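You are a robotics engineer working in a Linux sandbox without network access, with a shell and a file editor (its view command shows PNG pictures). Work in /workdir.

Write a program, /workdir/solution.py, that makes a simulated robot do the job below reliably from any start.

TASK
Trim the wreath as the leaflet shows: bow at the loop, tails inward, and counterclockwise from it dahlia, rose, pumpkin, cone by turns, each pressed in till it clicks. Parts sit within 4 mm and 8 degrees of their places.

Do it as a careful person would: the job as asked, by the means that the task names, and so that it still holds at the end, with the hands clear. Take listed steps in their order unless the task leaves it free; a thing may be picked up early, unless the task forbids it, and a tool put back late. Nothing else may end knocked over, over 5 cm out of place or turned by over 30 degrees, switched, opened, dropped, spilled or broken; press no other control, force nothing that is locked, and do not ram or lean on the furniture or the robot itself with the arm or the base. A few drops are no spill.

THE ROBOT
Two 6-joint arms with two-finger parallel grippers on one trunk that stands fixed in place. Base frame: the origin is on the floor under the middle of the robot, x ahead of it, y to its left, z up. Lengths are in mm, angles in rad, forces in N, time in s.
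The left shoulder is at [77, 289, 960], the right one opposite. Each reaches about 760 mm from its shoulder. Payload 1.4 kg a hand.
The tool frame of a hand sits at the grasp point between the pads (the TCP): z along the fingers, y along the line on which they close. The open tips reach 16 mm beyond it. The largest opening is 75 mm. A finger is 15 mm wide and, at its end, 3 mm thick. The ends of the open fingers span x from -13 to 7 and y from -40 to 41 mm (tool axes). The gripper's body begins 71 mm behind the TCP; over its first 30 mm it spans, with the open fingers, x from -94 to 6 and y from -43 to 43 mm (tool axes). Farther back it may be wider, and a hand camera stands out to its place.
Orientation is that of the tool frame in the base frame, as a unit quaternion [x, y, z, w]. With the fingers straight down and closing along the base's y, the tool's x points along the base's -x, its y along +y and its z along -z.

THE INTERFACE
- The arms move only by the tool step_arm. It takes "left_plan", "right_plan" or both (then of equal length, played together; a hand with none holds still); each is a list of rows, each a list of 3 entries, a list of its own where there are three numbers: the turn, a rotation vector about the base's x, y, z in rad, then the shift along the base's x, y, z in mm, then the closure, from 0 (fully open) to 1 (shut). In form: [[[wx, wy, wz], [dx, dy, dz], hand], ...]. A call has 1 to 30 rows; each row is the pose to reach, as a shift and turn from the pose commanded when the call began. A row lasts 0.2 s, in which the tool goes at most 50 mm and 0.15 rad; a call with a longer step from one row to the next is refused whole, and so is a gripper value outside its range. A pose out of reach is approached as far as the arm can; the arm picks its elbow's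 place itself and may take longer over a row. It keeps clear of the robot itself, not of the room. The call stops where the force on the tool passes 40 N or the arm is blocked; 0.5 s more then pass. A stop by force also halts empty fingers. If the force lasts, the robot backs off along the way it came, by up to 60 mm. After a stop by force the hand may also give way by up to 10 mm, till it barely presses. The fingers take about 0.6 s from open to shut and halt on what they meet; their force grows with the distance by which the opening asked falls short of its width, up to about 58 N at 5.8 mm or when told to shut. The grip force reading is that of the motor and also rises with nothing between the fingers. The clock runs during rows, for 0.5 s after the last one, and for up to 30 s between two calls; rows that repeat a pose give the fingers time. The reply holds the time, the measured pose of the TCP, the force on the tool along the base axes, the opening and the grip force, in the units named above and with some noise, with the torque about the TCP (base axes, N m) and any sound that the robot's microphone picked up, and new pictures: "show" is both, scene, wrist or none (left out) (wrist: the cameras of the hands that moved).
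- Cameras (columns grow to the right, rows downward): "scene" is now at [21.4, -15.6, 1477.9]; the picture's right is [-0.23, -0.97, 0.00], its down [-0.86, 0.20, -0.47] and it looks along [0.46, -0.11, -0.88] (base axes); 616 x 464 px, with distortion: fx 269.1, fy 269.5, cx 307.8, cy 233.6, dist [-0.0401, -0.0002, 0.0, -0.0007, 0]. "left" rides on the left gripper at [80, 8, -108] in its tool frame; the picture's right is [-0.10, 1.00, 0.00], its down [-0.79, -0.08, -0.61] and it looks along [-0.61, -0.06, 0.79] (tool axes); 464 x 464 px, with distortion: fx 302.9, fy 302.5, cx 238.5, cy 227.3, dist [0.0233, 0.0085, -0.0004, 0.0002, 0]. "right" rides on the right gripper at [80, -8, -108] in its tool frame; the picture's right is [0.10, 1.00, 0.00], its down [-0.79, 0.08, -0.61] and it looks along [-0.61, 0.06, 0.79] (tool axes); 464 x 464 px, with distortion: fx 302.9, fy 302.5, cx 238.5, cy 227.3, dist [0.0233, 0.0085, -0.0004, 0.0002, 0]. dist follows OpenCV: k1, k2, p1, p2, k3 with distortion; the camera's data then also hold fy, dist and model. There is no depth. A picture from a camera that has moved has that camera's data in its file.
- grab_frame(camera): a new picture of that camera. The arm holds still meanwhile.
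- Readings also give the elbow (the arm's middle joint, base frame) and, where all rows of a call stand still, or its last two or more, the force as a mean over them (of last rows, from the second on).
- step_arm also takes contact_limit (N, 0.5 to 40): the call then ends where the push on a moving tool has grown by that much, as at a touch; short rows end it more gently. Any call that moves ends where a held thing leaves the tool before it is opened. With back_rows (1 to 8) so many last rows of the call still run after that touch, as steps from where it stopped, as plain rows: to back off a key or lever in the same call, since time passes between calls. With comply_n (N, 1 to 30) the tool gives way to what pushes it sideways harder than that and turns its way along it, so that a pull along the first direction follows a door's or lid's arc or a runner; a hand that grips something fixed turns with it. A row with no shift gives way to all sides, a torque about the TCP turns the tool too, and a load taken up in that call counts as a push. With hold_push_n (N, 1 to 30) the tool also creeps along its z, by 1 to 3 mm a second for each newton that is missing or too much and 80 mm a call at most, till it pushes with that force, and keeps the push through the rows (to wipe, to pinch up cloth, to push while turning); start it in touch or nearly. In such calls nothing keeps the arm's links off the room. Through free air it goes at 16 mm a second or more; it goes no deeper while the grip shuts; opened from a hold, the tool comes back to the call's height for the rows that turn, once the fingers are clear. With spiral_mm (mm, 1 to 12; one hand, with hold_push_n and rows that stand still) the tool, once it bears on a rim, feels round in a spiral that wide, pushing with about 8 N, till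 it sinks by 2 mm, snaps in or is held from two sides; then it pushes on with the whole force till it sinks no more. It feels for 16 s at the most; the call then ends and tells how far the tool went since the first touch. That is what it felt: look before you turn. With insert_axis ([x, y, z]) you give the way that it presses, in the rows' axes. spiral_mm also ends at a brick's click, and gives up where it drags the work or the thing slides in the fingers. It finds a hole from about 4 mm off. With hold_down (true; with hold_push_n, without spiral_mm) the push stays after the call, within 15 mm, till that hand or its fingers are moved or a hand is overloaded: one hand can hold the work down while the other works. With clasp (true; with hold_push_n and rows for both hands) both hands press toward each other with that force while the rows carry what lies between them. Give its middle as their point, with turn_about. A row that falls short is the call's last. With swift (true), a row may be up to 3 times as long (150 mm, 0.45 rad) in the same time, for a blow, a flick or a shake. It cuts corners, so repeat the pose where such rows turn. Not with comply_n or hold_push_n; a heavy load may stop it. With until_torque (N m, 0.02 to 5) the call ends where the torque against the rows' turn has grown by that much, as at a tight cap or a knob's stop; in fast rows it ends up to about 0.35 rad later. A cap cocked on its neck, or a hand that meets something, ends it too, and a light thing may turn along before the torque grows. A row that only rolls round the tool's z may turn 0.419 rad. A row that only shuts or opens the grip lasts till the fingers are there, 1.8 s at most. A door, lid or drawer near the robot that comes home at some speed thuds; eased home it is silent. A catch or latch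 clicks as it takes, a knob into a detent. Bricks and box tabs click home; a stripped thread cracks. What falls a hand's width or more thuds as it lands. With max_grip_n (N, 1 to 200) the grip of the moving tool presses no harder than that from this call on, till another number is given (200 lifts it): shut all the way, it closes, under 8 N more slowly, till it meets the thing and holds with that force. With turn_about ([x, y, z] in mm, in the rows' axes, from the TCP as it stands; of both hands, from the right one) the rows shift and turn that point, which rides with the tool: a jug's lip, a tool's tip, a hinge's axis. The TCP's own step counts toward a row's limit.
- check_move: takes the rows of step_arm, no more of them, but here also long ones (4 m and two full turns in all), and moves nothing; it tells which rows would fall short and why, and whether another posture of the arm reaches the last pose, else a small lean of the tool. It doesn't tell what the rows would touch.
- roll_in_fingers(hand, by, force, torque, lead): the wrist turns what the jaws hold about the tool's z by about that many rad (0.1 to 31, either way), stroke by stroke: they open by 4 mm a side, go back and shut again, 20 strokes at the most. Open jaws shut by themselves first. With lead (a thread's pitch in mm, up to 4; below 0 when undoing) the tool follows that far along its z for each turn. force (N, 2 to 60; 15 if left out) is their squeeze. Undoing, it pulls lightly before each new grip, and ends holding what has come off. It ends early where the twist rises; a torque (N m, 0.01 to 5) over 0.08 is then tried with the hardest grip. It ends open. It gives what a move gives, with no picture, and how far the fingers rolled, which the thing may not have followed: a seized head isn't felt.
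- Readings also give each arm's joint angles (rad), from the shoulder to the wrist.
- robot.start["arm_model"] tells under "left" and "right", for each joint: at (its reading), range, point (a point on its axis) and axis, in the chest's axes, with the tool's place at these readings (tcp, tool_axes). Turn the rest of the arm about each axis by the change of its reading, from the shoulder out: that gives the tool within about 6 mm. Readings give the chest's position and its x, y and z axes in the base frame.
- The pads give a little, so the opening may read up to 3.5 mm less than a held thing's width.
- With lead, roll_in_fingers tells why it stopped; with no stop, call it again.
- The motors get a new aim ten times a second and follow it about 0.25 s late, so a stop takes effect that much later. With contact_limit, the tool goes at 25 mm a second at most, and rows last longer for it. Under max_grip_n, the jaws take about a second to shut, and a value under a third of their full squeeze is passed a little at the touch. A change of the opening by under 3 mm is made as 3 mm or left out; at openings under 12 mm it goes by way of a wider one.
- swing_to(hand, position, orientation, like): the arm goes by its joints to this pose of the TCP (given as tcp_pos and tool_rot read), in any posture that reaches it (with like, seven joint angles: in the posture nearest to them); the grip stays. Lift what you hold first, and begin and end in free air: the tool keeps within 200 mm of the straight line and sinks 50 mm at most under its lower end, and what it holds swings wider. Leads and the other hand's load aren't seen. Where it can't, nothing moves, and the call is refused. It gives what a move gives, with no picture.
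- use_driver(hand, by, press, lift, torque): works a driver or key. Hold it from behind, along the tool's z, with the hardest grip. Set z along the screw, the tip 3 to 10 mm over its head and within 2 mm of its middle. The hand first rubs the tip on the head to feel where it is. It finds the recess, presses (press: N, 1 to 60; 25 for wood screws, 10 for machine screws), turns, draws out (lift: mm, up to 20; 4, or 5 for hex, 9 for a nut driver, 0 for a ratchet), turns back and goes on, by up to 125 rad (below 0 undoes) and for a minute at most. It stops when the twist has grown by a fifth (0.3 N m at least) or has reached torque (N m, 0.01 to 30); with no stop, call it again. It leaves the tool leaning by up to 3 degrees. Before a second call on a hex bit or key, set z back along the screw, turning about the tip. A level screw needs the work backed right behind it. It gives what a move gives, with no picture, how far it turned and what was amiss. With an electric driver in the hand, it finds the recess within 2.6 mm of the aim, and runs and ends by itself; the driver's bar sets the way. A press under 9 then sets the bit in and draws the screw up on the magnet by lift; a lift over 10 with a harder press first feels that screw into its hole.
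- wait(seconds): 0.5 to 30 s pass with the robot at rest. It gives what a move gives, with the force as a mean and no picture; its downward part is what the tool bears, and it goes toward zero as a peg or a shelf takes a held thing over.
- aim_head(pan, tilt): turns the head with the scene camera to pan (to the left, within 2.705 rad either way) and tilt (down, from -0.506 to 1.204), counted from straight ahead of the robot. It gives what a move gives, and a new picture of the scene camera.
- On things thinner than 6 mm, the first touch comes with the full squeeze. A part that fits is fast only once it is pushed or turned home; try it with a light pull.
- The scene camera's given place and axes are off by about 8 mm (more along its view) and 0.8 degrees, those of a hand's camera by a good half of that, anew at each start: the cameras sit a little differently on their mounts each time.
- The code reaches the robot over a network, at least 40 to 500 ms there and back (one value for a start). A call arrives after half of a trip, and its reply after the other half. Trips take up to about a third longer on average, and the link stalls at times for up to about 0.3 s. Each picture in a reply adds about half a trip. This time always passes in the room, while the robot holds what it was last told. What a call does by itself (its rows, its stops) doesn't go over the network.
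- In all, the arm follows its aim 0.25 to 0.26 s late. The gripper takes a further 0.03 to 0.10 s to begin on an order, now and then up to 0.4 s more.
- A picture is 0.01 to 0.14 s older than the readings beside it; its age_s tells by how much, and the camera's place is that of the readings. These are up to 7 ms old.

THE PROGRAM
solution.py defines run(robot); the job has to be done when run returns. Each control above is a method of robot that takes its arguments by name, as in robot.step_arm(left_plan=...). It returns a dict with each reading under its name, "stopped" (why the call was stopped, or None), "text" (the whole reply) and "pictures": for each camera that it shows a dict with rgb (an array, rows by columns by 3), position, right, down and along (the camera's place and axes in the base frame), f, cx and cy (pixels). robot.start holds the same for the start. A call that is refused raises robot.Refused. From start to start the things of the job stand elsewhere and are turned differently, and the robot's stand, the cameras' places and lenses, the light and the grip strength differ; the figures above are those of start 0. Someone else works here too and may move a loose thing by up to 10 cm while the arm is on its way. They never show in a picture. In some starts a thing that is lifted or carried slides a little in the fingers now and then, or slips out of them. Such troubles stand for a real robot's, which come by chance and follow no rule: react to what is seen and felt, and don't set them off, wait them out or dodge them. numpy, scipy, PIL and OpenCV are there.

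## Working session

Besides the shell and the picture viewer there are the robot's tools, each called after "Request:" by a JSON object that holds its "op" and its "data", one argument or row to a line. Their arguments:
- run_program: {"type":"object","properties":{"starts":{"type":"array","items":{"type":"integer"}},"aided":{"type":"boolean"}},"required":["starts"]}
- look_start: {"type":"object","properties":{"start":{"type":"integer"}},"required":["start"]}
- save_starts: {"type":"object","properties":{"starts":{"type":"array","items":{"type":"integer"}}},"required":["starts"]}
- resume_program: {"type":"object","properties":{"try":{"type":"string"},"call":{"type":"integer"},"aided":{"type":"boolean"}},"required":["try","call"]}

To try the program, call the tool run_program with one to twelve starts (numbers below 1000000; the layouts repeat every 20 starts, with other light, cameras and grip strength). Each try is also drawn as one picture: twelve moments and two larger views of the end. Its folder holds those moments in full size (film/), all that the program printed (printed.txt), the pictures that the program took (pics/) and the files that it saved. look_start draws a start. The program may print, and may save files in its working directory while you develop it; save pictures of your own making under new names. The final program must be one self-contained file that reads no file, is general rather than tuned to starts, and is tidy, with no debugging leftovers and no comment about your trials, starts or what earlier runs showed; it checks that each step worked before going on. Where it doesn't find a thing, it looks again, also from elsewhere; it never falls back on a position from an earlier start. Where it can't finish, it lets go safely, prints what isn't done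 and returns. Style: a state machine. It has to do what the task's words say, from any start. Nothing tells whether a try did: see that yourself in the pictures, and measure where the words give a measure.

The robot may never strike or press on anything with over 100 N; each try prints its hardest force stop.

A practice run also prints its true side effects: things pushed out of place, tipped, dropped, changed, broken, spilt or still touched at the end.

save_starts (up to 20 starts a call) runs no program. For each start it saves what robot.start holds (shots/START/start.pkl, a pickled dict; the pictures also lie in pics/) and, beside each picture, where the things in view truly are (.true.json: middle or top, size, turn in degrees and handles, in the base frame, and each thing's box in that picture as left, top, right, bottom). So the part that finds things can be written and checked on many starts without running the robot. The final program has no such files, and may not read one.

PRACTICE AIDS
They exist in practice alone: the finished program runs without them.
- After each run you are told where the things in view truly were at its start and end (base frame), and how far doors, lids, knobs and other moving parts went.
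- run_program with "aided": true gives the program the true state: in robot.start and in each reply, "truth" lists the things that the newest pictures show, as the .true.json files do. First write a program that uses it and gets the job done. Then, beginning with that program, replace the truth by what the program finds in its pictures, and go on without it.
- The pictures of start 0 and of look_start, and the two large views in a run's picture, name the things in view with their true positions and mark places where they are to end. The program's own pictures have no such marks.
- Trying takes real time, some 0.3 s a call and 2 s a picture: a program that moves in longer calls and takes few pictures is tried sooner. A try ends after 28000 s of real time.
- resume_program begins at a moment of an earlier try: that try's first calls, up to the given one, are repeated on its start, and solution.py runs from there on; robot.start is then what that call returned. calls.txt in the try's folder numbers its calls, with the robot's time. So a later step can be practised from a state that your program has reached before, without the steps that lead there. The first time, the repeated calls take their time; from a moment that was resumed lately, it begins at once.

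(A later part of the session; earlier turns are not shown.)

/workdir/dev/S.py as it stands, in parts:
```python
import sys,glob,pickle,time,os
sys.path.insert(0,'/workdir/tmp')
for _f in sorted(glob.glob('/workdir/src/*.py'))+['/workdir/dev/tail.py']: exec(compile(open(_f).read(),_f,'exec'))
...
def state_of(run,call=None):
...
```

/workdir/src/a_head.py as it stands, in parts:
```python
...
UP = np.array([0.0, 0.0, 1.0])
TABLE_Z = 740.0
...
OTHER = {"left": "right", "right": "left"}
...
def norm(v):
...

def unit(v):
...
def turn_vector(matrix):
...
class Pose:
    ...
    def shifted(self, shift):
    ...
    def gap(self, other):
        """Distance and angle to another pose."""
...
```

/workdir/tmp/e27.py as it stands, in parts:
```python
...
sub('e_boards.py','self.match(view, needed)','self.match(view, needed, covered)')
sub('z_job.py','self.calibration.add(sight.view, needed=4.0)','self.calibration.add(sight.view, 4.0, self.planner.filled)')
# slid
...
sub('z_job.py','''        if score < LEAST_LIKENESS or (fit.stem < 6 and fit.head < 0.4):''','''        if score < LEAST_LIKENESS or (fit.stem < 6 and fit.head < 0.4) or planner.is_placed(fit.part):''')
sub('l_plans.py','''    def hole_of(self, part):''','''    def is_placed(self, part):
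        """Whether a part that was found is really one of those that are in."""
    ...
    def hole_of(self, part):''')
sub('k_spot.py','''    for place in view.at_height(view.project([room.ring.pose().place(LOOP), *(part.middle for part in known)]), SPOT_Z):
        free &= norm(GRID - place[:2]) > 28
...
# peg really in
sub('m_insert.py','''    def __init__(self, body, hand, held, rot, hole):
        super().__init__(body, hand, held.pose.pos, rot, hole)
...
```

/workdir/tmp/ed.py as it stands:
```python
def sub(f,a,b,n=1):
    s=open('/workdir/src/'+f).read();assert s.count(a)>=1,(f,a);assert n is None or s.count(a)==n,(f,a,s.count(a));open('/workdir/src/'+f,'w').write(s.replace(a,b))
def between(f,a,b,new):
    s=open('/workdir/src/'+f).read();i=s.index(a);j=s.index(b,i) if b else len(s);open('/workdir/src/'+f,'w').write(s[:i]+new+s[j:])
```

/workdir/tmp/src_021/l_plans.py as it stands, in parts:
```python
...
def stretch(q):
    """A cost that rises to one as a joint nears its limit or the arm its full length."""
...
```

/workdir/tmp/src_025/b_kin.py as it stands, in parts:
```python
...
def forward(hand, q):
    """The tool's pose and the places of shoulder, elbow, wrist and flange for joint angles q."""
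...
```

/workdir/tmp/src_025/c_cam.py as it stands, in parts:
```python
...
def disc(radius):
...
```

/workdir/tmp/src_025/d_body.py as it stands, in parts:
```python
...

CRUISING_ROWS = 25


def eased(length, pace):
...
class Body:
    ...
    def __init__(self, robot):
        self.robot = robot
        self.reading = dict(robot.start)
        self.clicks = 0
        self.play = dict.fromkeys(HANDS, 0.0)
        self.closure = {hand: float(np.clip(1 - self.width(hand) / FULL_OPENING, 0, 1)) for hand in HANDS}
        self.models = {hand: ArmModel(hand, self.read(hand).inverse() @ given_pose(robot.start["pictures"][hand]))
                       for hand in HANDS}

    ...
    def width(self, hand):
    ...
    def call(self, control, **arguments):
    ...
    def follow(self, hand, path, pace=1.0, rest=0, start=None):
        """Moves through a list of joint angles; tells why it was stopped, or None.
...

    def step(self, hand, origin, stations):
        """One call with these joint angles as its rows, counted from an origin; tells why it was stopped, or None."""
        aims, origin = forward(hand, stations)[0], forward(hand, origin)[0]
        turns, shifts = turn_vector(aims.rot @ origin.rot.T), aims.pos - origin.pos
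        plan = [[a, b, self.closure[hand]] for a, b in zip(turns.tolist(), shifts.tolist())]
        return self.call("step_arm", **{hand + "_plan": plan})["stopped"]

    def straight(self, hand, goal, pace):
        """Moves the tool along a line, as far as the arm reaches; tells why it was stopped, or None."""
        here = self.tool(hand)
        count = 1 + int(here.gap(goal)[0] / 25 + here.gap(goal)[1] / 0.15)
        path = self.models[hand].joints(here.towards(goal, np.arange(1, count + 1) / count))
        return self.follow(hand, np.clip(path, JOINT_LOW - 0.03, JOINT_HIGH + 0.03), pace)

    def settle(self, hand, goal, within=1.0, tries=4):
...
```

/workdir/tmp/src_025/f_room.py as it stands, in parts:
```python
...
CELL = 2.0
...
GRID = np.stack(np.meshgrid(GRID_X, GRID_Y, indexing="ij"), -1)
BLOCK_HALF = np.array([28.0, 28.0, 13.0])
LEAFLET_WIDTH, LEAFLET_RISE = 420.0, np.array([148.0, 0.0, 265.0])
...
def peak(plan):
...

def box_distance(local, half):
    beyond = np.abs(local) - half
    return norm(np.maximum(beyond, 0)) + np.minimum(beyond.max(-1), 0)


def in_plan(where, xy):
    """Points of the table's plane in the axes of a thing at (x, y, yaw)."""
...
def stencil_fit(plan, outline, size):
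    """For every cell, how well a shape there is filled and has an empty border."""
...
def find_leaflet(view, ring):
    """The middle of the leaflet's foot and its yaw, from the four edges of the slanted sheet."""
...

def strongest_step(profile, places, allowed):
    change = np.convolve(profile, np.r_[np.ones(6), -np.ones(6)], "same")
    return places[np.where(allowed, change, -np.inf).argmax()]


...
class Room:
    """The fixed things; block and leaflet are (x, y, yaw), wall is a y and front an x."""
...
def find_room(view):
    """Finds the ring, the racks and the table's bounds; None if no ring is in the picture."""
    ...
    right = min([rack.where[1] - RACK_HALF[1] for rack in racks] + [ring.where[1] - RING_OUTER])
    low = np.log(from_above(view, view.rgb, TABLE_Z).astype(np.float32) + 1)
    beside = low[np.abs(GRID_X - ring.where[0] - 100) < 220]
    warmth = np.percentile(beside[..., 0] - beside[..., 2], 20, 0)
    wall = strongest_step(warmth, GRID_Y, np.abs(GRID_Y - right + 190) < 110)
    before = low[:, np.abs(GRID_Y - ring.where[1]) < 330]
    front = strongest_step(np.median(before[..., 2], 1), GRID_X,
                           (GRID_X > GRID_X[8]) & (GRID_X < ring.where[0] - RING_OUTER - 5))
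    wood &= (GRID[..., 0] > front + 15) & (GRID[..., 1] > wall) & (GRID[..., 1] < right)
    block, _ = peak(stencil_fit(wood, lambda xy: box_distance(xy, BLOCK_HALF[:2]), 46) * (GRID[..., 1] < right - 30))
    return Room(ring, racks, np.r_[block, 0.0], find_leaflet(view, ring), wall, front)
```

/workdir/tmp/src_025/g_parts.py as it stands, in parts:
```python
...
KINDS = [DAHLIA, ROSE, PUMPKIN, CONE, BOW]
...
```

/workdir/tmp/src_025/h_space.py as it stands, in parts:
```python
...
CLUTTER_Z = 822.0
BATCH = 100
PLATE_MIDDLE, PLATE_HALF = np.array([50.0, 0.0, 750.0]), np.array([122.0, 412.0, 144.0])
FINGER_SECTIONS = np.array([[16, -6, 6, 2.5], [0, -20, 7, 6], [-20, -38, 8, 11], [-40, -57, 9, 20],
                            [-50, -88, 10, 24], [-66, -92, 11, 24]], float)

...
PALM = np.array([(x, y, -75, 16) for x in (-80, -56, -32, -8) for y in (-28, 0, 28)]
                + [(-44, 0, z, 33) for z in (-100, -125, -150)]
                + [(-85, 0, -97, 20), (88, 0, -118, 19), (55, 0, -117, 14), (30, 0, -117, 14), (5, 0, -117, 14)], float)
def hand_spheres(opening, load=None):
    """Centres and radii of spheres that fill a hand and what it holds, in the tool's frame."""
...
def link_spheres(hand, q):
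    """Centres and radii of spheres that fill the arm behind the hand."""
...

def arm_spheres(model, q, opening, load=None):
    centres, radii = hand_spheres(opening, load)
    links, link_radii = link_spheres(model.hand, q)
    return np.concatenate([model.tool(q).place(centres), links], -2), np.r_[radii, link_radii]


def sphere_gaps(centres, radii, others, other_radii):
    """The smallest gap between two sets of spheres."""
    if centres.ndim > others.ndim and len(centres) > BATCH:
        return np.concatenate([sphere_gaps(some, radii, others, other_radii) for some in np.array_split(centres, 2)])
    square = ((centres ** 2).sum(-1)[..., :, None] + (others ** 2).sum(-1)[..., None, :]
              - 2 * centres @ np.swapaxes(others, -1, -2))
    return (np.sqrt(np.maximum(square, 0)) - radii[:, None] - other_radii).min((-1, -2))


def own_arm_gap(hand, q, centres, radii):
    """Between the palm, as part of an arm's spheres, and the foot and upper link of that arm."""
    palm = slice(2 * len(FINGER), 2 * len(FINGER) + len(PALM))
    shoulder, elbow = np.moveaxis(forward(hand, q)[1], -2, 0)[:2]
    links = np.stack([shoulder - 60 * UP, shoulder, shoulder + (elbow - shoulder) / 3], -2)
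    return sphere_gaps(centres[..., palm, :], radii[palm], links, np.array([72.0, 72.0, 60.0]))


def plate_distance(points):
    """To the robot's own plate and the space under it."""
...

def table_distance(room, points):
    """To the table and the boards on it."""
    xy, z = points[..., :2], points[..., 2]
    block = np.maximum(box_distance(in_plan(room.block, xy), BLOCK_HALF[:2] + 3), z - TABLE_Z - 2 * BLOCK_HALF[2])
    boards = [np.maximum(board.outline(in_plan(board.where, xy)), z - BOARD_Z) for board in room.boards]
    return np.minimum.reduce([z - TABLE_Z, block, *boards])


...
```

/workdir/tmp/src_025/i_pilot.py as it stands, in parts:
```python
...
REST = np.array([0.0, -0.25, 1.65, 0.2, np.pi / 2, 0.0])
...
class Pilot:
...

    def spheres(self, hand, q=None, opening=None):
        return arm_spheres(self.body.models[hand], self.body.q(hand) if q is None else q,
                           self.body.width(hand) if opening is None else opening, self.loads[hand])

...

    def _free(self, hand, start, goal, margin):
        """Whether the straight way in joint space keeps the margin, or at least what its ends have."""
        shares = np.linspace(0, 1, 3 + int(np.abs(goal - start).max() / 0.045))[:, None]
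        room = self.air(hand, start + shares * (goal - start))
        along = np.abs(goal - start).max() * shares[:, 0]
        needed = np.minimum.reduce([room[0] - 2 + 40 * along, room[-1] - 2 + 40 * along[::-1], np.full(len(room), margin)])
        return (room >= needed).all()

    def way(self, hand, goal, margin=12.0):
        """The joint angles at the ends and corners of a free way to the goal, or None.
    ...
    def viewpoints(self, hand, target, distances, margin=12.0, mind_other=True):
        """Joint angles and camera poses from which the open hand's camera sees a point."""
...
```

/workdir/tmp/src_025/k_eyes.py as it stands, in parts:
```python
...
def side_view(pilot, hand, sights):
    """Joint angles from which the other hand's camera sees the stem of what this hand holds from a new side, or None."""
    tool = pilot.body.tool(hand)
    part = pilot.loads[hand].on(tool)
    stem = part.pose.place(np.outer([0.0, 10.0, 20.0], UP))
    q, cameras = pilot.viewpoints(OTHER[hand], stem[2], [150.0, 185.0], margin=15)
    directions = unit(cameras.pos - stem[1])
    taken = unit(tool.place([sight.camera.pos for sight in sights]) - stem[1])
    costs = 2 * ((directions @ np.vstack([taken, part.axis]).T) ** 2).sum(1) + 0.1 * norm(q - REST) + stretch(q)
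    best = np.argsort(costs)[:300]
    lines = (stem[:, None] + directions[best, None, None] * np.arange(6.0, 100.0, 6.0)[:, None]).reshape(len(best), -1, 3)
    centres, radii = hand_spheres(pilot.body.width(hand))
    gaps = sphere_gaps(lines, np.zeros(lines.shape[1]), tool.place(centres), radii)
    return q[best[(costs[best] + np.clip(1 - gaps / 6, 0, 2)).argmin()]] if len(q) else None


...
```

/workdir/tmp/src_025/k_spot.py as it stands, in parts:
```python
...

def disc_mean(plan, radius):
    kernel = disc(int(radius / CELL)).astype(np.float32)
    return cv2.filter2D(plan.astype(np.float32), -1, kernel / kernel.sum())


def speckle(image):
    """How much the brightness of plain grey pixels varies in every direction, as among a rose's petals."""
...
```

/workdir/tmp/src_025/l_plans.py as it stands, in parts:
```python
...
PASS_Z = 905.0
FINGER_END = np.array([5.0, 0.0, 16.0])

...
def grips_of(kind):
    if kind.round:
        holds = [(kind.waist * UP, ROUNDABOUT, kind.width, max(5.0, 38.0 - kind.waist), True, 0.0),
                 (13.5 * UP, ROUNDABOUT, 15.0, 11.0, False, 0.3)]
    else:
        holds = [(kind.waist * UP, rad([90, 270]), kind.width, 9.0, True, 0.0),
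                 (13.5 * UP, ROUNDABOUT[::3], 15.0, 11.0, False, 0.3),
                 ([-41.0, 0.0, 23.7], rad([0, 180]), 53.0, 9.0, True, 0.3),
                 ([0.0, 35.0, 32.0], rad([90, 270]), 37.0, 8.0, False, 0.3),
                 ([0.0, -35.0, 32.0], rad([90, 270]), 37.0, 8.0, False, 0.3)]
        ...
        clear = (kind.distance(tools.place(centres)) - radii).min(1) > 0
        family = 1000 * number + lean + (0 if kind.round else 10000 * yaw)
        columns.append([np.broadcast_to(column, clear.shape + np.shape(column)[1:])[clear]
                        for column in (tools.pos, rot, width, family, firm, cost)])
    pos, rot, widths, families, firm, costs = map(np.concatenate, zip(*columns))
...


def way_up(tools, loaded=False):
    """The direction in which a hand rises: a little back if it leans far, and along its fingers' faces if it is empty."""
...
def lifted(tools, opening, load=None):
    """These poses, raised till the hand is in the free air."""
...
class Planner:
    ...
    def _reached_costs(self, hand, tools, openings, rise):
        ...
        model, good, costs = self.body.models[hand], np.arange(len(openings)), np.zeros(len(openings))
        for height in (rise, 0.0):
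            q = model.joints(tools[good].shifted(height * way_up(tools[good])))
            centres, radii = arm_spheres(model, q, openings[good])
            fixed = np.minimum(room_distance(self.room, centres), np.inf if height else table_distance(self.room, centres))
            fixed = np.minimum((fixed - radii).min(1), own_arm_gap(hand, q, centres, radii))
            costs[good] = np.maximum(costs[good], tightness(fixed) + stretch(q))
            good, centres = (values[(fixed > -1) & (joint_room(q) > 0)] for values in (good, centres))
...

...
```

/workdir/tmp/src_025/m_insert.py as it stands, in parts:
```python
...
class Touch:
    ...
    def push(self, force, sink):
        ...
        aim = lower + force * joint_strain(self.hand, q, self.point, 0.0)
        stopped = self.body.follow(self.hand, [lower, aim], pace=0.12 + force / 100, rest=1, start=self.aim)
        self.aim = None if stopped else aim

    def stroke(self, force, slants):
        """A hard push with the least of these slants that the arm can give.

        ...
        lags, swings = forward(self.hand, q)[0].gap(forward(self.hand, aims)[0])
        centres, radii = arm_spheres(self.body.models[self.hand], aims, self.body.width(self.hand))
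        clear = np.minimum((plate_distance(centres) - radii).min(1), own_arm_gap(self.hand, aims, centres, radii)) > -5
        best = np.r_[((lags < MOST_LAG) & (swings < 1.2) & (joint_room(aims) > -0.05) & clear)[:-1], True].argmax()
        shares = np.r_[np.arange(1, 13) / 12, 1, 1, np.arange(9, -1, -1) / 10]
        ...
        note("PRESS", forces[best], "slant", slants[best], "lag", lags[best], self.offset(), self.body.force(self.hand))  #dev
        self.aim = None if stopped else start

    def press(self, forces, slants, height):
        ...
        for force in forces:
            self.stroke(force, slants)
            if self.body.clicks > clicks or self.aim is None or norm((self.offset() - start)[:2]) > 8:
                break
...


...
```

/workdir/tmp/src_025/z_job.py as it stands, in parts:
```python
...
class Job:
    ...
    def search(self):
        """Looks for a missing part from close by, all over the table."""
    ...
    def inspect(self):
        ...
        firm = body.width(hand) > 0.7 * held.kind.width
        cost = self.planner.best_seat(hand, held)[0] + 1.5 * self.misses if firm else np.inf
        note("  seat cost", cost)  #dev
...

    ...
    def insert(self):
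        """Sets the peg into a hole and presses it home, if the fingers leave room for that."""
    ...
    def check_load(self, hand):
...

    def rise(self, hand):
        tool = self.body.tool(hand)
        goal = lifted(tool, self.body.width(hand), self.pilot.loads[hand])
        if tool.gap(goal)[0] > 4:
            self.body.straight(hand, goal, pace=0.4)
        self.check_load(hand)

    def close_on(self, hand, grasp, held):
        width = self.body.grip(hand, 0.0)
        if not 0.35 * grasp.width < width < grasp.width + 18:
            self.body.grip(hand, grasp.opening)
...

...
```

```bash
cd /workdir; ls runs | tail -15
```

```text
024_start6
024_start7
024_start9
025_start0
025_start12
025_start15
025_start16
025_start18
025_start19
025_start25
025_start30
025_start33
025_start34
025_start4
025_start9
```

```bash
cd /workdir; python3 tmp/o1.py 2>&1 | cut -c1-330 | head -50; python3 tmp/w2.py
```

```text
21_1 1028 r 5 gap -5 37 [ 179. -186.  867.] own 66 None  row 3 (row 3: the arm would meet the robot's body; short by 9.0 mm and 0.0 rad)
21_1 1029 r 4 gap -5 37 [ 179. -186.  867.] own 66 None  row 1 (row 1: the arm would meet the robot's body; short by 11.0 mm and 0.0 rad)
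21_1 1030 r 4 gap -5 37 [ 179. -186.  867.] own 66 None  row 1 (row 1: the arm would meet the robot's body; short by 11.0 mm and 0.0 rad)
21_14 443 l 6 gap -16 37 [168. 361. 874.] own 28 None  row 3 (row 3: the arm would meet the robot's body; short by 15.0 mm and 0.0 rad)
21_14 444 l 5 gap -16 37 [168. 361. 874.] own 28 None  row 1 (row 1: the arm would meet the robot's body; short by 13.0 mm and 0.0 rad)
21_14 445 l 5 gap -16 37 [168. 361. 874.] own 28 None  row 1 (row 1: the arm would meet the robot's body; short by 13.0 mm and 0.0 rad)
21_14 1093 r 2 gap 58 106 [ 184. -225. 1002.] own 344 None  row 1 (row 1: the arm can't take that pose from this posture; short by 18.0 mm and 0.0 rad)
21_14 1105 r 10 gap 74 106 [ 171. -217. 1018.] own 346 None  row 7 (row 7: the arm can't take that pose from this posture; short by 30.0 mm and 0.052 rad)
21_14 1119 r 9 gap 70 106 [ 173. -217. 1014.] own 346 None  row 7 (row 7: the arm can't take that pose from this posture; short by 44.0 mm and 0.07 rad)
21_3 549 l 6 gap -9 78 [175. 192. 865.] own 61 None  row 5 (row 5: the arm would meet the robot's body; short by 11.0 mm and 0.0 rad)
21_3 550 l 3 gap -9 78 [175. 192. 865.] own 61 None  row 1 (row 1: the arm would meet the robot's body; short by 11.0 mm and 0.0 rad)
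21_3 551 l 3 gap -9 78 [175. 192. 865.] own 61 None  row 1 (row 1: the arm would meet the robot's body; short by 11.0 mm and 0.0 rad)
24_0 1391 l 16 gap 48 98 [ 53. 129. 961.] own 60 None  row 15 (row 15: the arm would meet the robot's body; short by 29.0 mm and 0.14 rad)
24_0 1392 l 3 gap 48 98 [ 53. 129. 961.] own 60 None  row 1 (row 1: the arm would meet the robot's body; short by 16.0 mm and 0.07 rad)
25_12 515 l 24 gap 1 98 [192.  89. 840.] own 146 None  row 11 (row 11: the arm would meet the robot's body; short by 5.0 mm and 0.017 rad)
25_12 885 r 5 gap -4 97 [188. 165. 894.] own 295 None  row 3 (row 3: the arm would meet the robot's body; short by 6.0 mm and 0.017 rad)
25_12 886 r 7 gap -5 97 [187. 165. 894.] own 295 None  row 5 (row 5: the arm would meet the robot's body; short by 3.0 mm and 0.017 rad)
25_12 887 r 9 gap -5 97 [187. 165. 895.] own 295 None  row 7 (row 7: the arm would meet the robot's body; short by 5.0 mm and 0.017 rad)
25_12 894 r 24 gap -3 97 [189. 165. 883.] own 296 None  row 5 (row 5: the arm would meet the robot's body; short by 9.0 mm and 0.017 rad)
25_12 895 r 24 gap -3 97 [189. 165. 883.] own 296 None  row 1 (row 1: the arm would meet the robot's body; short by 8.0 mm and 0.017 rad)
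25_12 898 r 5 gap -4 84 [184. 140. 856.] own 296 None  row 1 (row 1: the arm would meet the robot's body; short by 9.0 mm and 0.0 rad)
024_start0 [  37. -131.] 0.66 [  37. -131.] 0.66 [   3. -119.] 0.60
024_start11 [  54. -131.] 0.31 [  54. -131.] 0.31 [  14. -137.] 0.64
024_start16 [  39. -143.] 0.47 [  39. -139.] 0.50 [   5. -125.] 0.65
024_start17 [ 190. -105.] 0.13 [ 46. -99.] 0.06 [  44. -135.] 0.69
024_start2 [  38. -135.] 0.64 [  38. -135.] 0.67 [  18. -101.] 0.41
024_start4 [  42. -135.] 0.76 [  42. -135.] 0.76 [  36. -187.] 0.66
024_start5 [  38. -136.] 0.93 [  38. -136.] 0.98 [ 186. -144.] 0.36
024_start6 [  40. -132.] 0.91 [  40. -132.] 0.91 [ -92. -180.] 0.52
024_start7 [  39. -133.] 0.97 [  39. -133.] 0.97 [ 129. -147.] 0.32
024_start9 [  38. -136.] 0.91 [  38. -136.] 0.91 [  92. -198.] 0.75
025_start0 [  37. -131.] 0.67 [  37. -131.] 0.67 [   3. -119.] 0.60
025_start12 [  87. -217.] 0.19 [ 45. -99.] 0.08 [  47. -133.] 0.68
025_start15 [  41. -131.] 0.44 [  41. -131.] 0.44 [  15. -159.] 0.63
025_start16 [  38. -145.] 0.50 [  38. -137.] 0.52 [   2. -123.] 0.64
025_start18 [  38. -133.] 0.95 [  38. -133.] 0.98 [ 182. -161.] 0.71
025_start19 [  48. -136.] 0.45 [  48. -136.] 0.45 [  -0. -128.] 0.67
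025_start25 [  38. -133.] 0.92 [  38. -133.] 0.98 [ 186. -143.] 0.37
025_start30 [  36. -135.] 0.96 [  36. -135.] 0.98 [  70. -227.] 0.15
025_start33 [  37. -134.] 0.98 [  37. -134.] 0.98 [  53. -182.] 0.35
025_start34 [  39. -134.] 0.98 [  39. -134.] 0.98 [ -73. -192.] 0.43
025_start4 [  42. -135.] 0.77 [  42. -135.] 0.77 [  36. -187.] 0.66
025_start9 [  35. -136.] 0.91 [  35. -136.] 0.91 [  91. -198.] 0.73
021_start1 [  37. -133.] 0.94 [  37. -133.] 0.94 [ -59. -107.] 0.62
021_start3 [  38. -133.] 0.94 [  38. -133.] 0.94 [ -24. -167.] 0.42
021_start8 [  38. -127.] 0.52 [  38. -127.] 0.50 [  16. -167.] 0.65
```

```bash
cd /workdir; cat > tmp/e26.py <<'EOF'
import sys;sys.path.insert(0,'/workdir/tmp')
from ed import sub,between
# 1 block
sub('f_room.py','''    wood &= (GRID[..., 0] > front + 15) & (GRID[..., 1] > wall) & (GRID[..., 1] < right)
    block, _ = peak(stencil_fit(wood, lambda xy: box_distance(xy, BLOCK_HALF[:2]), 46) * (GRID[..., 1] < right - 30))
    return Room(ring, racks, np.r_[block, 0.0], find_leaflet(view, ring), wall, front)
''','''    strip = (GRID[..., 0] > front + 15) & (GRID[..., 1] > wall) & (GRID[..., 1] < right)
    return Room(ring, racks, find_block(top, wood, strip), find_leaflet(view, ring), wall, front)
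''')
sub('f_room.py','''def strongest_step(''','''def find_block(top, wood, strip):
    """The place of the bow's block on a strip of the table; where it doesn't show, the bow hides it."""
    red, green, blue = np.moveaxis(top, 2, 0)
    orange = cv2.dilate(np.uint8((green < 0.66 * red) & (blue < 0.7 * green) & (red > 0.55)), disc(3)) > 0
    fits = stencil_fit(wood & strip & ~orange, lambda xy: box_distance(xy, BLOCK_HALF[:2]), 46)
    place, fit = peak(fits * (disc_mean(strip, 24) > 0.95))
    if fit < 0.25:
        place, _ = peak(disc_mean(strip & (green < 0.6 * red) & (blue > 0.75 * green), 40))
    return np.r_[place, 0.0]


def strongest_step(''')
dm='''def disc_mean(plan, radius):
    kernel = disc(int(radius / CELL)).astype(np.float32)
    return cv2.filter2D(plan.astype(np.float32), -1, kernel / kernel.sum())


'''
sub('k_spot.py',dm,'')
sub('f_room.py','def box_distance(',dm+'def box_distance(')
# 2 own body, nominal
sub('h_space.py','''PLATE_MIDDLE, PLATE_HALF = np.array([50.0, 0.0, 750.0]), np.array([122.0, 412.0, 144.0])
''','''PLATE_MIDDLE, PLATE_HALF = np.array([50.0, 0.0, 750.0]), np.array([122.0, 412.0, 144.0])
TRUNK_MIDDLE, TRUNK_HALF = np.array([0.0, 0.0, 1200.0]), np.array([75.0, 110.0, 320.0])
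''')
between('h_space.py','def arm_spheres','def sphere_gaps','''def arm_spheres(hand, q, tool, opening, load=None):
    centres, radii = hand_spheres(opening, load)
    links, link_radii = link_spheres(hand, q)
    return np.concatenate([tool.place(centres), links], -2), np.r_[radii, link_radii]


''')
between('h_space.py','def own_arm_gap','def table_distance','''def own_gap(hand, q, opening, load=None):
    """The gap that the robot reckons between an arm and its trunk, its plate and that arm's own foot."""
    tool, joints = forward(hand, q)
    centres, radii = arm_spheres(hand, q, tool, opening, load)
    body = np.minimum(box_distance(centres - PLATE_MIDDLE, PLATE_HALF), box_distance(centres - TRUNK_MIDDLE, TRUNK_HALF))
    shoulder, elbow = np.moveaxis(joints, -2, 0)[:2]
    foot = np.stack([shoulder - 60 * UP, shoulder, shoulder + (elbow - shoulder) / 3], -2)
    return np.minimum((body - radii).min(-1), sphere_gaps(tool.place(PALM[:, :3]), PALM[:, 3], foot, np.array([72.0, 72.0, 60.0])))


def room_distance(room, points):
    """To the wall, the leaflet and whatever stands on the next table."""
    x, y = np.moveaxis(in_plan(room.leaflet, points[..., :2]), -1, 0)
    rise, z = unit(LEAFLET_RISE), points[..., 2] - TABLE_Z
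    leaflet = np.maximum.reduce([z * rise[0] - x * rise[2], np.abs(y) - LEAFLET_WIDTH / 2, z - LEAFLET_RISE[2]]) - 12
    neighbour = np.maximum(room.left - points[..., 1], z - 170)
    return np.minimum.reduce([points[..., 1] - room.wall, leaflet, neighbour])


''')
between('i_pilot.py','    def spheres(','    def _free','''    def spheres(self, hand, q=None):
        q = self.body.q(hand) if q is None else q
        return arm_spheres(hand, q, self.body.models[hand].tool(q), self.body.width(hand), self.loads[hand])

    def air(self, hand, q, mind_other=True):
        """The room that an arm has at these joint angles."""
        if q.ndim > 1 and len(q) > 4 * BATCH:
            return np.concatenate([self.air(hand, some, mind_other) for some in np.array_split(q, 2)])
        centres, radii = self.spheres(hand, q)
        distance = np.minimum(centres[..., 2] - CLUTTER_Z, room_distance(self.room, centres))
        room = np.minimum((distance - radii).min(-1), own_gap(hand, q, self.body.width(hand), self.loads[hand]))
        if mind_other:
            room = np.minimum(room, sphere_gaps(centres, radii, *self.spheres(OTHER[hand])))
        return room

''')
sub('l_plans.py','''        for height in (rise, 0.0):
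            q = model.joints(tools[good].shifted(height * way_up(tools[good])))
            centres, radii = arm_spheres(model, q, openings[good])
            fixed = np.minimum(room_distance(self.room, centres), np.inf if height else table_distance(self.room, centres))
            fixed = np.minimum((fixed - radii).min(1), own_arm_gap(hand, q, centres, radii))
''','''        for height in (rise, rise / 3, 0.0):
            poses = tools[good].shifted(height * way_up(tools[good]))
            q = model.joints(poses)
            centres, radii = arm_spheres(hand, q, poses, openings[good])
            fixed = np.minimum(room_distance(self.room, centres), np.inf if height else table_distance(self.room, centres))
            fixed = np.minimum((fixed - radii).min(1), 0.6 * (own_gap(hand, q, openings[good]) - 3))
''')
sub('m_insert.py','''        centres, radii = arm_spheres(self.body.models[self.hand], aims, self.body.width(self.hand))
        clear = np.minimum((plate_distance(centres) - radii).min(1), own_arm_gap(self.hand, aims, centres, radii)) > -5
''','''        clear = own_gap(self.hand, aims, self.body.width(self.hand)) > 1
''')
# short falls
sub('d_body.py','''        self.clicks = 0
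''','''        self.clicks = 0
        self.aim = None
''')
between('d_body.py','    def step(','    def straight','''    def step(self, hand, origin, stations):
        """One call with these joint angles as its rows, counted from an origin; tells why it was stopped, or None.

        The arm is left aimed at the last row that it could take; a stop by force clears the aim.
        """
        aims, start = forward(hand, stations)[0], forward(hand, origin)[0]
        turns, shifts = turn_vector(aims.rot @ start.rot.T), aims.pos - start.pos
        plan = [[a, b, self.closure[hand]] for a, b in zip(turns.tolist(), shifts.tolist())]
        reply = self.call("step_arm", **{hand + "_plan": plan})
        short = re.search(r"as far as the arm can: row (\\d+)", reply["text"])
        self.aim = None if reply["stopped"] else [origin, *stations][int(short[1]) - 1 if short else -1]
        return reply["stopped"] or (FELL_SHORT if short else None)

''')
sub('d_body.py','CRUISING_ROWS = 25\n','CRUISING_ROWS = 25\nFELL_SHORT = "a row fell short"\n')
sub('m_insert.py','''        stopped = self.body.follow(self.hand, [lower, aim], pace=0.12 + force / 100, rest=1, start=self.aim)
        self.aim = None if stopped else aim
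''','''        self.body.follow(self.hand, [lower, aim], pace=0.12 + force / 100, rest=1, start=self.aim)
        self.aim = self.body.aim
''')
sub('m_insert.py','''        self.aim = None if stopped else start
''','''        self.aim = self.body.aim
        return stopped
''')
sub('m_insert.py','"""A hard push with the least of these slants that the arm can give.','"""A hard push with the least of these slants that the arm can give; tells why it was stopped, or None.')
sub('m_insert.py','''            self.stroke(force, slants)
            if self.body.clicks > clicks or self.aim is None or norm(''','''            if self.stroke(force, slants) or self.body.clicks > clicks or norm(''')
between('z_job.py','    def rise(','    def close_on','''    def rise(self, hand):
        """Lifts a hand into the free air, slanting away from the robot where its body is in the way."""
        for ahead in (0.0, 25.0, 50.0):
            tool = self.body.tool(hand)
            goal = lifted(tool, self.body.width(hand), self.pilot.loads[hand])
            if tool.gap(goal)[0] < 4 or self.body.straight(hand, goal.shifted([ahead, 0.0, 0.0]), pace=0.4) != FELL_SHORT:
                break
        self.check_load(hand)

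''')
# 3 side view
sub('k_eyes.py','''    q, cameras = pilot.viewpoints(OTHER[hand], stem[2], [150.0, 185.0], margin=15)
''','''    q, cameras = pilot.viewpoints(OTHER[hand], stem[2], [150.0, 185.0, 225.0], margin=15)
    if not len(q):
        return None
''')
sub('k_eyes.py','''0.1 * norm(q - REST) + stretch(q)
    best''','''0.1 * norm(q - REST) + stretch(q)
    costs += 0.5 * (norm(cameras.pos - stem[2]) > 200)
    best''')
sub('k_eyes.py',''' 0, 2)).argmin()]] if len(q) else None''',''' 0, 2)).argmin()]]''')
# 4 hidden peg
sub('l_plans.py','''        family = 1000''','''        sightline = 3 * UP + unit(tools.place(CAMERA) - 3 * UP)[:, None] * np.arange(18.0, 70.0, 3.0)[:, None]
        blind = kind.round and firm and kind.distance(sightline).min(1) < 0
        family = 1000''')
sub('l_plans.py','width, family, firm, cost)])','width, family, firm, cost + 0.4 * blind)])')
sub('l_plans.py','FINGER_END = ','CAMERA = np.array([80.0, 0.0, -108.0])\nFINGER_END = ')
sub('z_job.py','+ 1.5 * self.misses','+ 2.0 * self.misses')
EOF
python3 tmp/e26.py; grep -n "arm_spheres\|own_arm_gap\|plate_distance\|\.air(\|\.spheres(" src/*.py; cat > tmp/t1.py <<'EOF'
import sys;sys.path.insert(0,'/workdir/dev')
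from S import *
for k in KINDS[:4]:
    g=grips_of(k);lean=np.degrees(np.arctan2(-g.tools.rot[:,2,0],-g.tools.rot[:,2,2])).round()
    print(k.name,'blind',np.unique(lean[g.firm&(g.costs>0)]),'seen',np.unique(lean[g.firm&(g.costs==0)]))
import glob
for r in sorted(glob.glob('/workdir/runs/02[45]_start*'))+['/workdir/runs/021_start%d'%i for i in (1,3,8,10,13,14)]:
    run=r.split('/')[-1];job=state_of(run);room=find_room(job.scene);rk=min(room.racks,key=lambda k:k.where[1]);print(run,(room.block-rk.where)[:2].round(),end=';')
EOF
python3 tmp/t1.py
```

```text
src/h_space.py:30:        centres, radii = load.kind.spheres()
src/h_space.py:46:def arm_spheres(hand, q, tool, opening, load=None):
src/h_space.py:64:    centres, radii = arm_spheres(hand, q, tool, opening, load)
src/i_pilot.py:26:        return arm_spheres(hand, q, self.body.models[hand].tool(q), self.body.width(hand), self.loads[hand])
src/i_pilot.py:31:            return np.concatenate([self.air(hand, some, mind_other) for some in np.array_split(q, 2)])
src/i_pilot.py:32:        centres, radii = self.spheres(hand, q)
src/i_pilot.py:36:            room = np.minimum(room, sphere_gaps(centres, radii, *self.spheres(OTHER[hand])))
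src/i_pilot.py:42:        room = self.air(hand, start + shares * (goal - start))
src/i_pilot.py:61:            worth = np.minimum(self.air(hand, stops), 30.0 + attempt) - 25 * norm(stops - theirs[0][0])
src/i_pilot.py:63:                if self.air(hand, stop) > min(margin, self.air(hand, branch[-1])) and self._free(hand, branch[-1], stop, margin):
src/i_pilot.py:79:        if joint_room(goal) < -0.03 or self.air(hand, goal, mind_other=False) < -3:
src/i_pilot.py:107:        good = good[self.air(hand, q[good], mind_other=mind_other) > margin]
src/k_eyes.py:119:    centres, radii = pilot.spheres(hand, q)
src/k_eyes.py:123:    return q[np.where((joint_room(q) > 0) & (pilot.air(hand, q) > 2), costs, np.inf).argmin()]
src/l_plans.py:134:            centres, radii = arm_spheres(hand, q, poses, openings[good])
src/l_plans.py:255:        good = (joint_room(q) > 0.05) & (self.pilot.air(giver, q, mind_other=False) > 5)
src/l_plans.py:272:        return (self.pilot.air(taker, taken, mind_other=False) > 5
src/l_plans.py:273:                and sphere_gaps(*link_spheres(giver, q), *self.pilot.spheres(taker, taken)) > 8
src/l_plans.py:274:                and sphere_gaps(*link_spheres(taker, taken), *self.pilot.spheres(giver, q)) > 8)
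dahlia blind [-80. -75. -70. -65. -60. -55. -50. -45. -40. -35. -30. -25. -20. -15. -10.  -5.  -0.   5.  10.] seen [-180. -175. -170. -165. -160. -155. -150. -145. -140. -135. -130. -125. -120. -115. -110. -105. -100.  -95.  -90.  -85.   15.   20.   25.   30.   35.   40.   45.   50.
   55.   60.   65.   70.   75.   80.   85.   90.   95.  100.  105.  110.  115.  120.  125.  130.  135.  140.  145.  150.  155.  160.  165.  170.  175.]
rose blind [-70. -65. -60. -55. -50. -45. -40. -35. -30. -25. -20. -15. -10.  -5.  -0.] seen [-180. -175. -170. -165. -160. -155. -150. -145. -140. -135. -130. -125. -120. -115. -110. -105. -100.  -95.  -90.  -85.  -80.  -75.    5.   10.   15.   20.   25.   30.
   35.   40.   45.   50.   55.   60.   65.   70.   75.   80.   85.   90.   95.  100.  105.  110.  115.  120.  125.  130.  135.  140.  145.  150.  155.  160.  165.  170.
  175.]
pumpkin blind [-85. -80. -75. -70. -65. -60. -55. -50. -45. -40. -35. -30. -25. -20. -15. -10.  -5.  -0.   5.  10.] seen [-180. -175. -170. -165. -160. -155. -150. -145. -140. -135. -130. -125. -120. -115. -110. -105. -100.  -95.  -90.  -85.   15.   20.   25.   30.   35.   40.   45.   50.
   55.   60.   65.   70.   75.   80.   85.   90.   95.  100.  105.  110.  115.  120.  125.  130.  135.  140.  145.  150.  155.  160.  165.  170.  175.]
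cone blind [-75. -70. -65. -60. -55. -50. -45. -40. -35. -30. -25. -20. -15. -10.  -5.  -0.   5.] seen [-180. -175. -170. -165. -160. -155. -150. -145. -140. -135. -130. -125. -120. -115. -110. -105. -100.  -95.  -90.  -85.  -80.   10.   15.   20.   25.   30.   35.   40.
   45.   50.   55.   60.   65.   70.   75.   80.   85.   90.   95.  100.  105.  110.  115.  120.  125.  130.  135.  140.  145.  150.  155.  160.  165.  170.  175.]
024_start0 [  38. -132.];024_start11 [  54. -132.];024_start16 [  38. -139.];024_start17 [  44. -136.];024_start2 [  38. -134.];024_start4 [  41. -134.];024_start5 [  36. -135.];024_start6 [  40. -133.];024_start7 [  39. -134.];024_start9 [  36. -135.];025_start0 [  37. -132.];025_start12 [  46. -133.];025_start15 [  40. -132.];025_start16 [  38. -138.];025_start18 [  38. -133.];025_start19 [  48. -136.];025_start25 [  37. -133.];025_start30 [  36. -135.];025_start33 [  36. -135.];025_start34 [  38. -134.];025_start4 [  41. -134.];025_start9 [  36. -135.];021_start1 [  37. -134.];021_start3 [  38. -133.];021_start8 [  38. -128.];021_start10 [  39. -136.];021_start13 [  38. -138.];021_start14 [  38. -134.];
```

```bash
cd /workdir; python3 - <<'EOF'
import sys;sys.path.insert(0,'tmp')
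from ed import sub
sub('l_plans.py','kind.distance(sightline).min(1) < 0','kind.distance(sightline).min(1) < 2')
EOF
python3 tmp/t1.py | head -12 | cut -c1-130 | grep blind; cat dev/bench.py; cat dev/bench2.py
```

```text
dahlia blind [-85. -80. -75. -70. -65. -60. -55. -50. -45. -40. -35. -30. -25. -20. -15. -10.  -5.  -0.   5.  10.  15.] seen [-180
rose blind [-75. -70. -65. -60. -55. -50. -45. -40. -35. -30. -25. -20. -15. -10.  -5.  -0.   5.] seen [-180. -175. -170. -165. -1
pumpkin blind [-90. -85. -80. -75. -70. -65. -60. -55. -50. -45. -40. -35. -30. -25. -20. -15. -10.  -5.  -0.   5.  10.  15.  20.]
cone blind [-80. -75. -70. -65. -60. -55. -50. -45. -40. -35. -30. -25. -20. -15. -10.  -5.  -0.   5.  10.] seen [-180. -175. -170
"bench.py KIND[,KIND] RUN...: plans the whole handling offline, with noise"
import sys;sys.path.insert(0,'/workdir/dev')
from S import *
import re
rng=np.random.default_rng(int(os.environ.get('SEED',0)))
def chain(job,part):
    pl,body=job.planner,job.body;t0=time.time()
    for h in HANDS: job.pilot.loads[h]=None;body.reading[h+'_width']=75.
    hand=min(HANDS,key=lambda h:norm(part.middle-arm_base(h)));g=pl.best_grasp(hand,part)
    if g.cost>1.5: g=min(g,pl.best_grasp(OTHER[hand],part),key=lambda e:e.cost)
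    out='G%s%.1f w%.0f'%(g.hand[0],g.cost,g.width);n=0
    if not np.isfinite(g.cost): return out+' FAIL',9
    while True:
        hand=g.hand;held=g.held.nudged(rng.normal(size=6)*[.025,.025,.025,1,.5,1]);job.pilot.loads={hand:held,OTHER[hand]:None};body.reading[hand+'_width']=g.width;body.reading[OTHER[hand]+'_width']=75.
        cost=pl.best_seat(hand,held)[0]+(0 if g.width>0.7*held.kind.width else np.inf)
        if cost>1.5 and n<5:
            ho=pl.best_pass(hand,held)
            if ho is not None and ho[1].cost+PASS_COST<cost: g=ho[1];n+=1;out+=' P%.1f w%.0f'%(g.cost,g.width);continue
        return out+' seat %.1f'%cost+(' LAY' if cost>=6 else '')+' (%.0fs)'%(time.time()-t0),n+5*(cost>=6)
def rest(kind,xy,tilt,az):
    rot=axis_turn(2,az)@axis_turn(1,rad(tilt));z=TABLE_Z-(kind.corners@rot[2]).min()+.3
    return Part(kind,Pose(lift(xy-kind.waist*rot[:2,2],z),rot))
for run in sys.argv[2:]:
    T=open('/workdir/runs/%s/dev.txt'%run).read();job=state_of(run)
    if run[:3]=='016': upgrade16(job)
    for kind in [k for k in KINDS if k.name in sys.argv[1]]:
        job.planner.loose=[];job.planner.filled={h for h,k in enumerate(HOLE_KINDS) if KINDS.index(k)<KINDS.index(kind)}
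        if kind is BOW: parts=[state_of(run,int(re.findall(r'== pick #(\d+)',T)[0])).part]
        else:
            parts=[]
            for t in true_things(read_log(run,[])):
                if kind.name in t['name'] and t['tilt']>20:
                    for k in range(30):
                        p=rest(kind,np.array(t['centre'][:2],float),t['tilt'],rng.uniform(0,7));c=p.pose.place(kind.corners)
                        if min(room_distance(job.room,c).min(),table_distance(job.room,c).min())>-1.5: parts.append(p);break
        for p in parts:
            out,n=chain(job,p);print(run,kind.name,p.middle[:2].round(),'t%.0f'%np.degrees(angle_between(p.axis,UP)),out,'<<<' if n>2 else '',flush=True)
            if kind.round: job.planner.filled.add(job.planner.free_holes(kind)[rng.integers(len(job.planner.free_holes(kind)))]) if len(job.planner.free_holes(kind))>1 else 0
print('mb',resource.getrusage(0).ru_maxrss>>10)
"bench2.py N RUN...: best grasp for random poses that touch the wall, a board or the block, or lie at the front"
import sys;sys.path.insert(0,'/workdir/dev')
args=sys.argv[1:];sys.argv=sys.argv[:1]
exec(open('/workdir/dev/bench.py').read())
TILTS={'dahlia':[0,60,60,170],'rose':[0,66,66,159],'pumpkin':[57,57,112,135],'cone':[82,95,105],'bow':[2,25,25]}
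for run in args[1:]:
    job=state_of(run)
    if run[:3]=='016': upgrade16(job)
    room,pl=job.room,job.planner;pl.loose=[]
    for n in range(int(args[0])):
        kind=KINDS[rng.integers(5)];pl.filled={h for h,k in enumerate(HOLE_KINDS) if KINDS.index(k)<KINDS.index(kind)}
        while True:
            xy=rng.uniform([room.front+15,room.wall],[room.ring.where[0]+240,room.left-80])
            if rng.uniform()<0.35: xy[1]=room.wall+rng.uniform(15,60)
            tilt=rng.choice(TILTS[kind.name]);p=rest(kind,xy,tilt,rng.uniform(0,7))
            if kind is BOW:
                rot=axis_turn(2,rng.uniform(0,7))@axis_turn(0,rad(tilt)*rng.choice([-1,1]));p=Part(kind,Pose(lift(xy,TABLE_Z+.3-(kind.corners@rot[2]).min()),rot))
            c=p.pose.place(kind.corners);c[:,2]+=4
            gap=min((c[:,1]-room.wall).min(),table_distance(room,c+[0,0,0])[c[:,2]>750].min(),parts_distance(pl.placed(),c).min())
            if gap>0 and table_distance(room,c).min()>0 and room_distance(room,c).min()>0 and (gap<6 or xy[0]<room.front+40) and min(norm(xy-arm_base(h)[:2]) for h in HANDS)<700: break
        hand=min(HANDS,key=lambda h:norm(p.middle-arm_base(h)));t0=time.time();g=pl.best_grasp(hand,p)
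        if g.cost>1.5: g=min(g,pl.best_grasp(OTHER[hand],p),key=lambda e:e.cost)
        print(run,kind.name,'t%d'%tilt,p.middle[:2].round(),'wall %.0f front %.0f'%(p.middle[1]-room.wall,p.middle[0]-room.front),'ax',p.axis,'cost %.1f w%.0f (%.0fs)'%(g.cost,g.width,time.time()-t0),'<<<' if g.cost>6 else '',flush=True)
```

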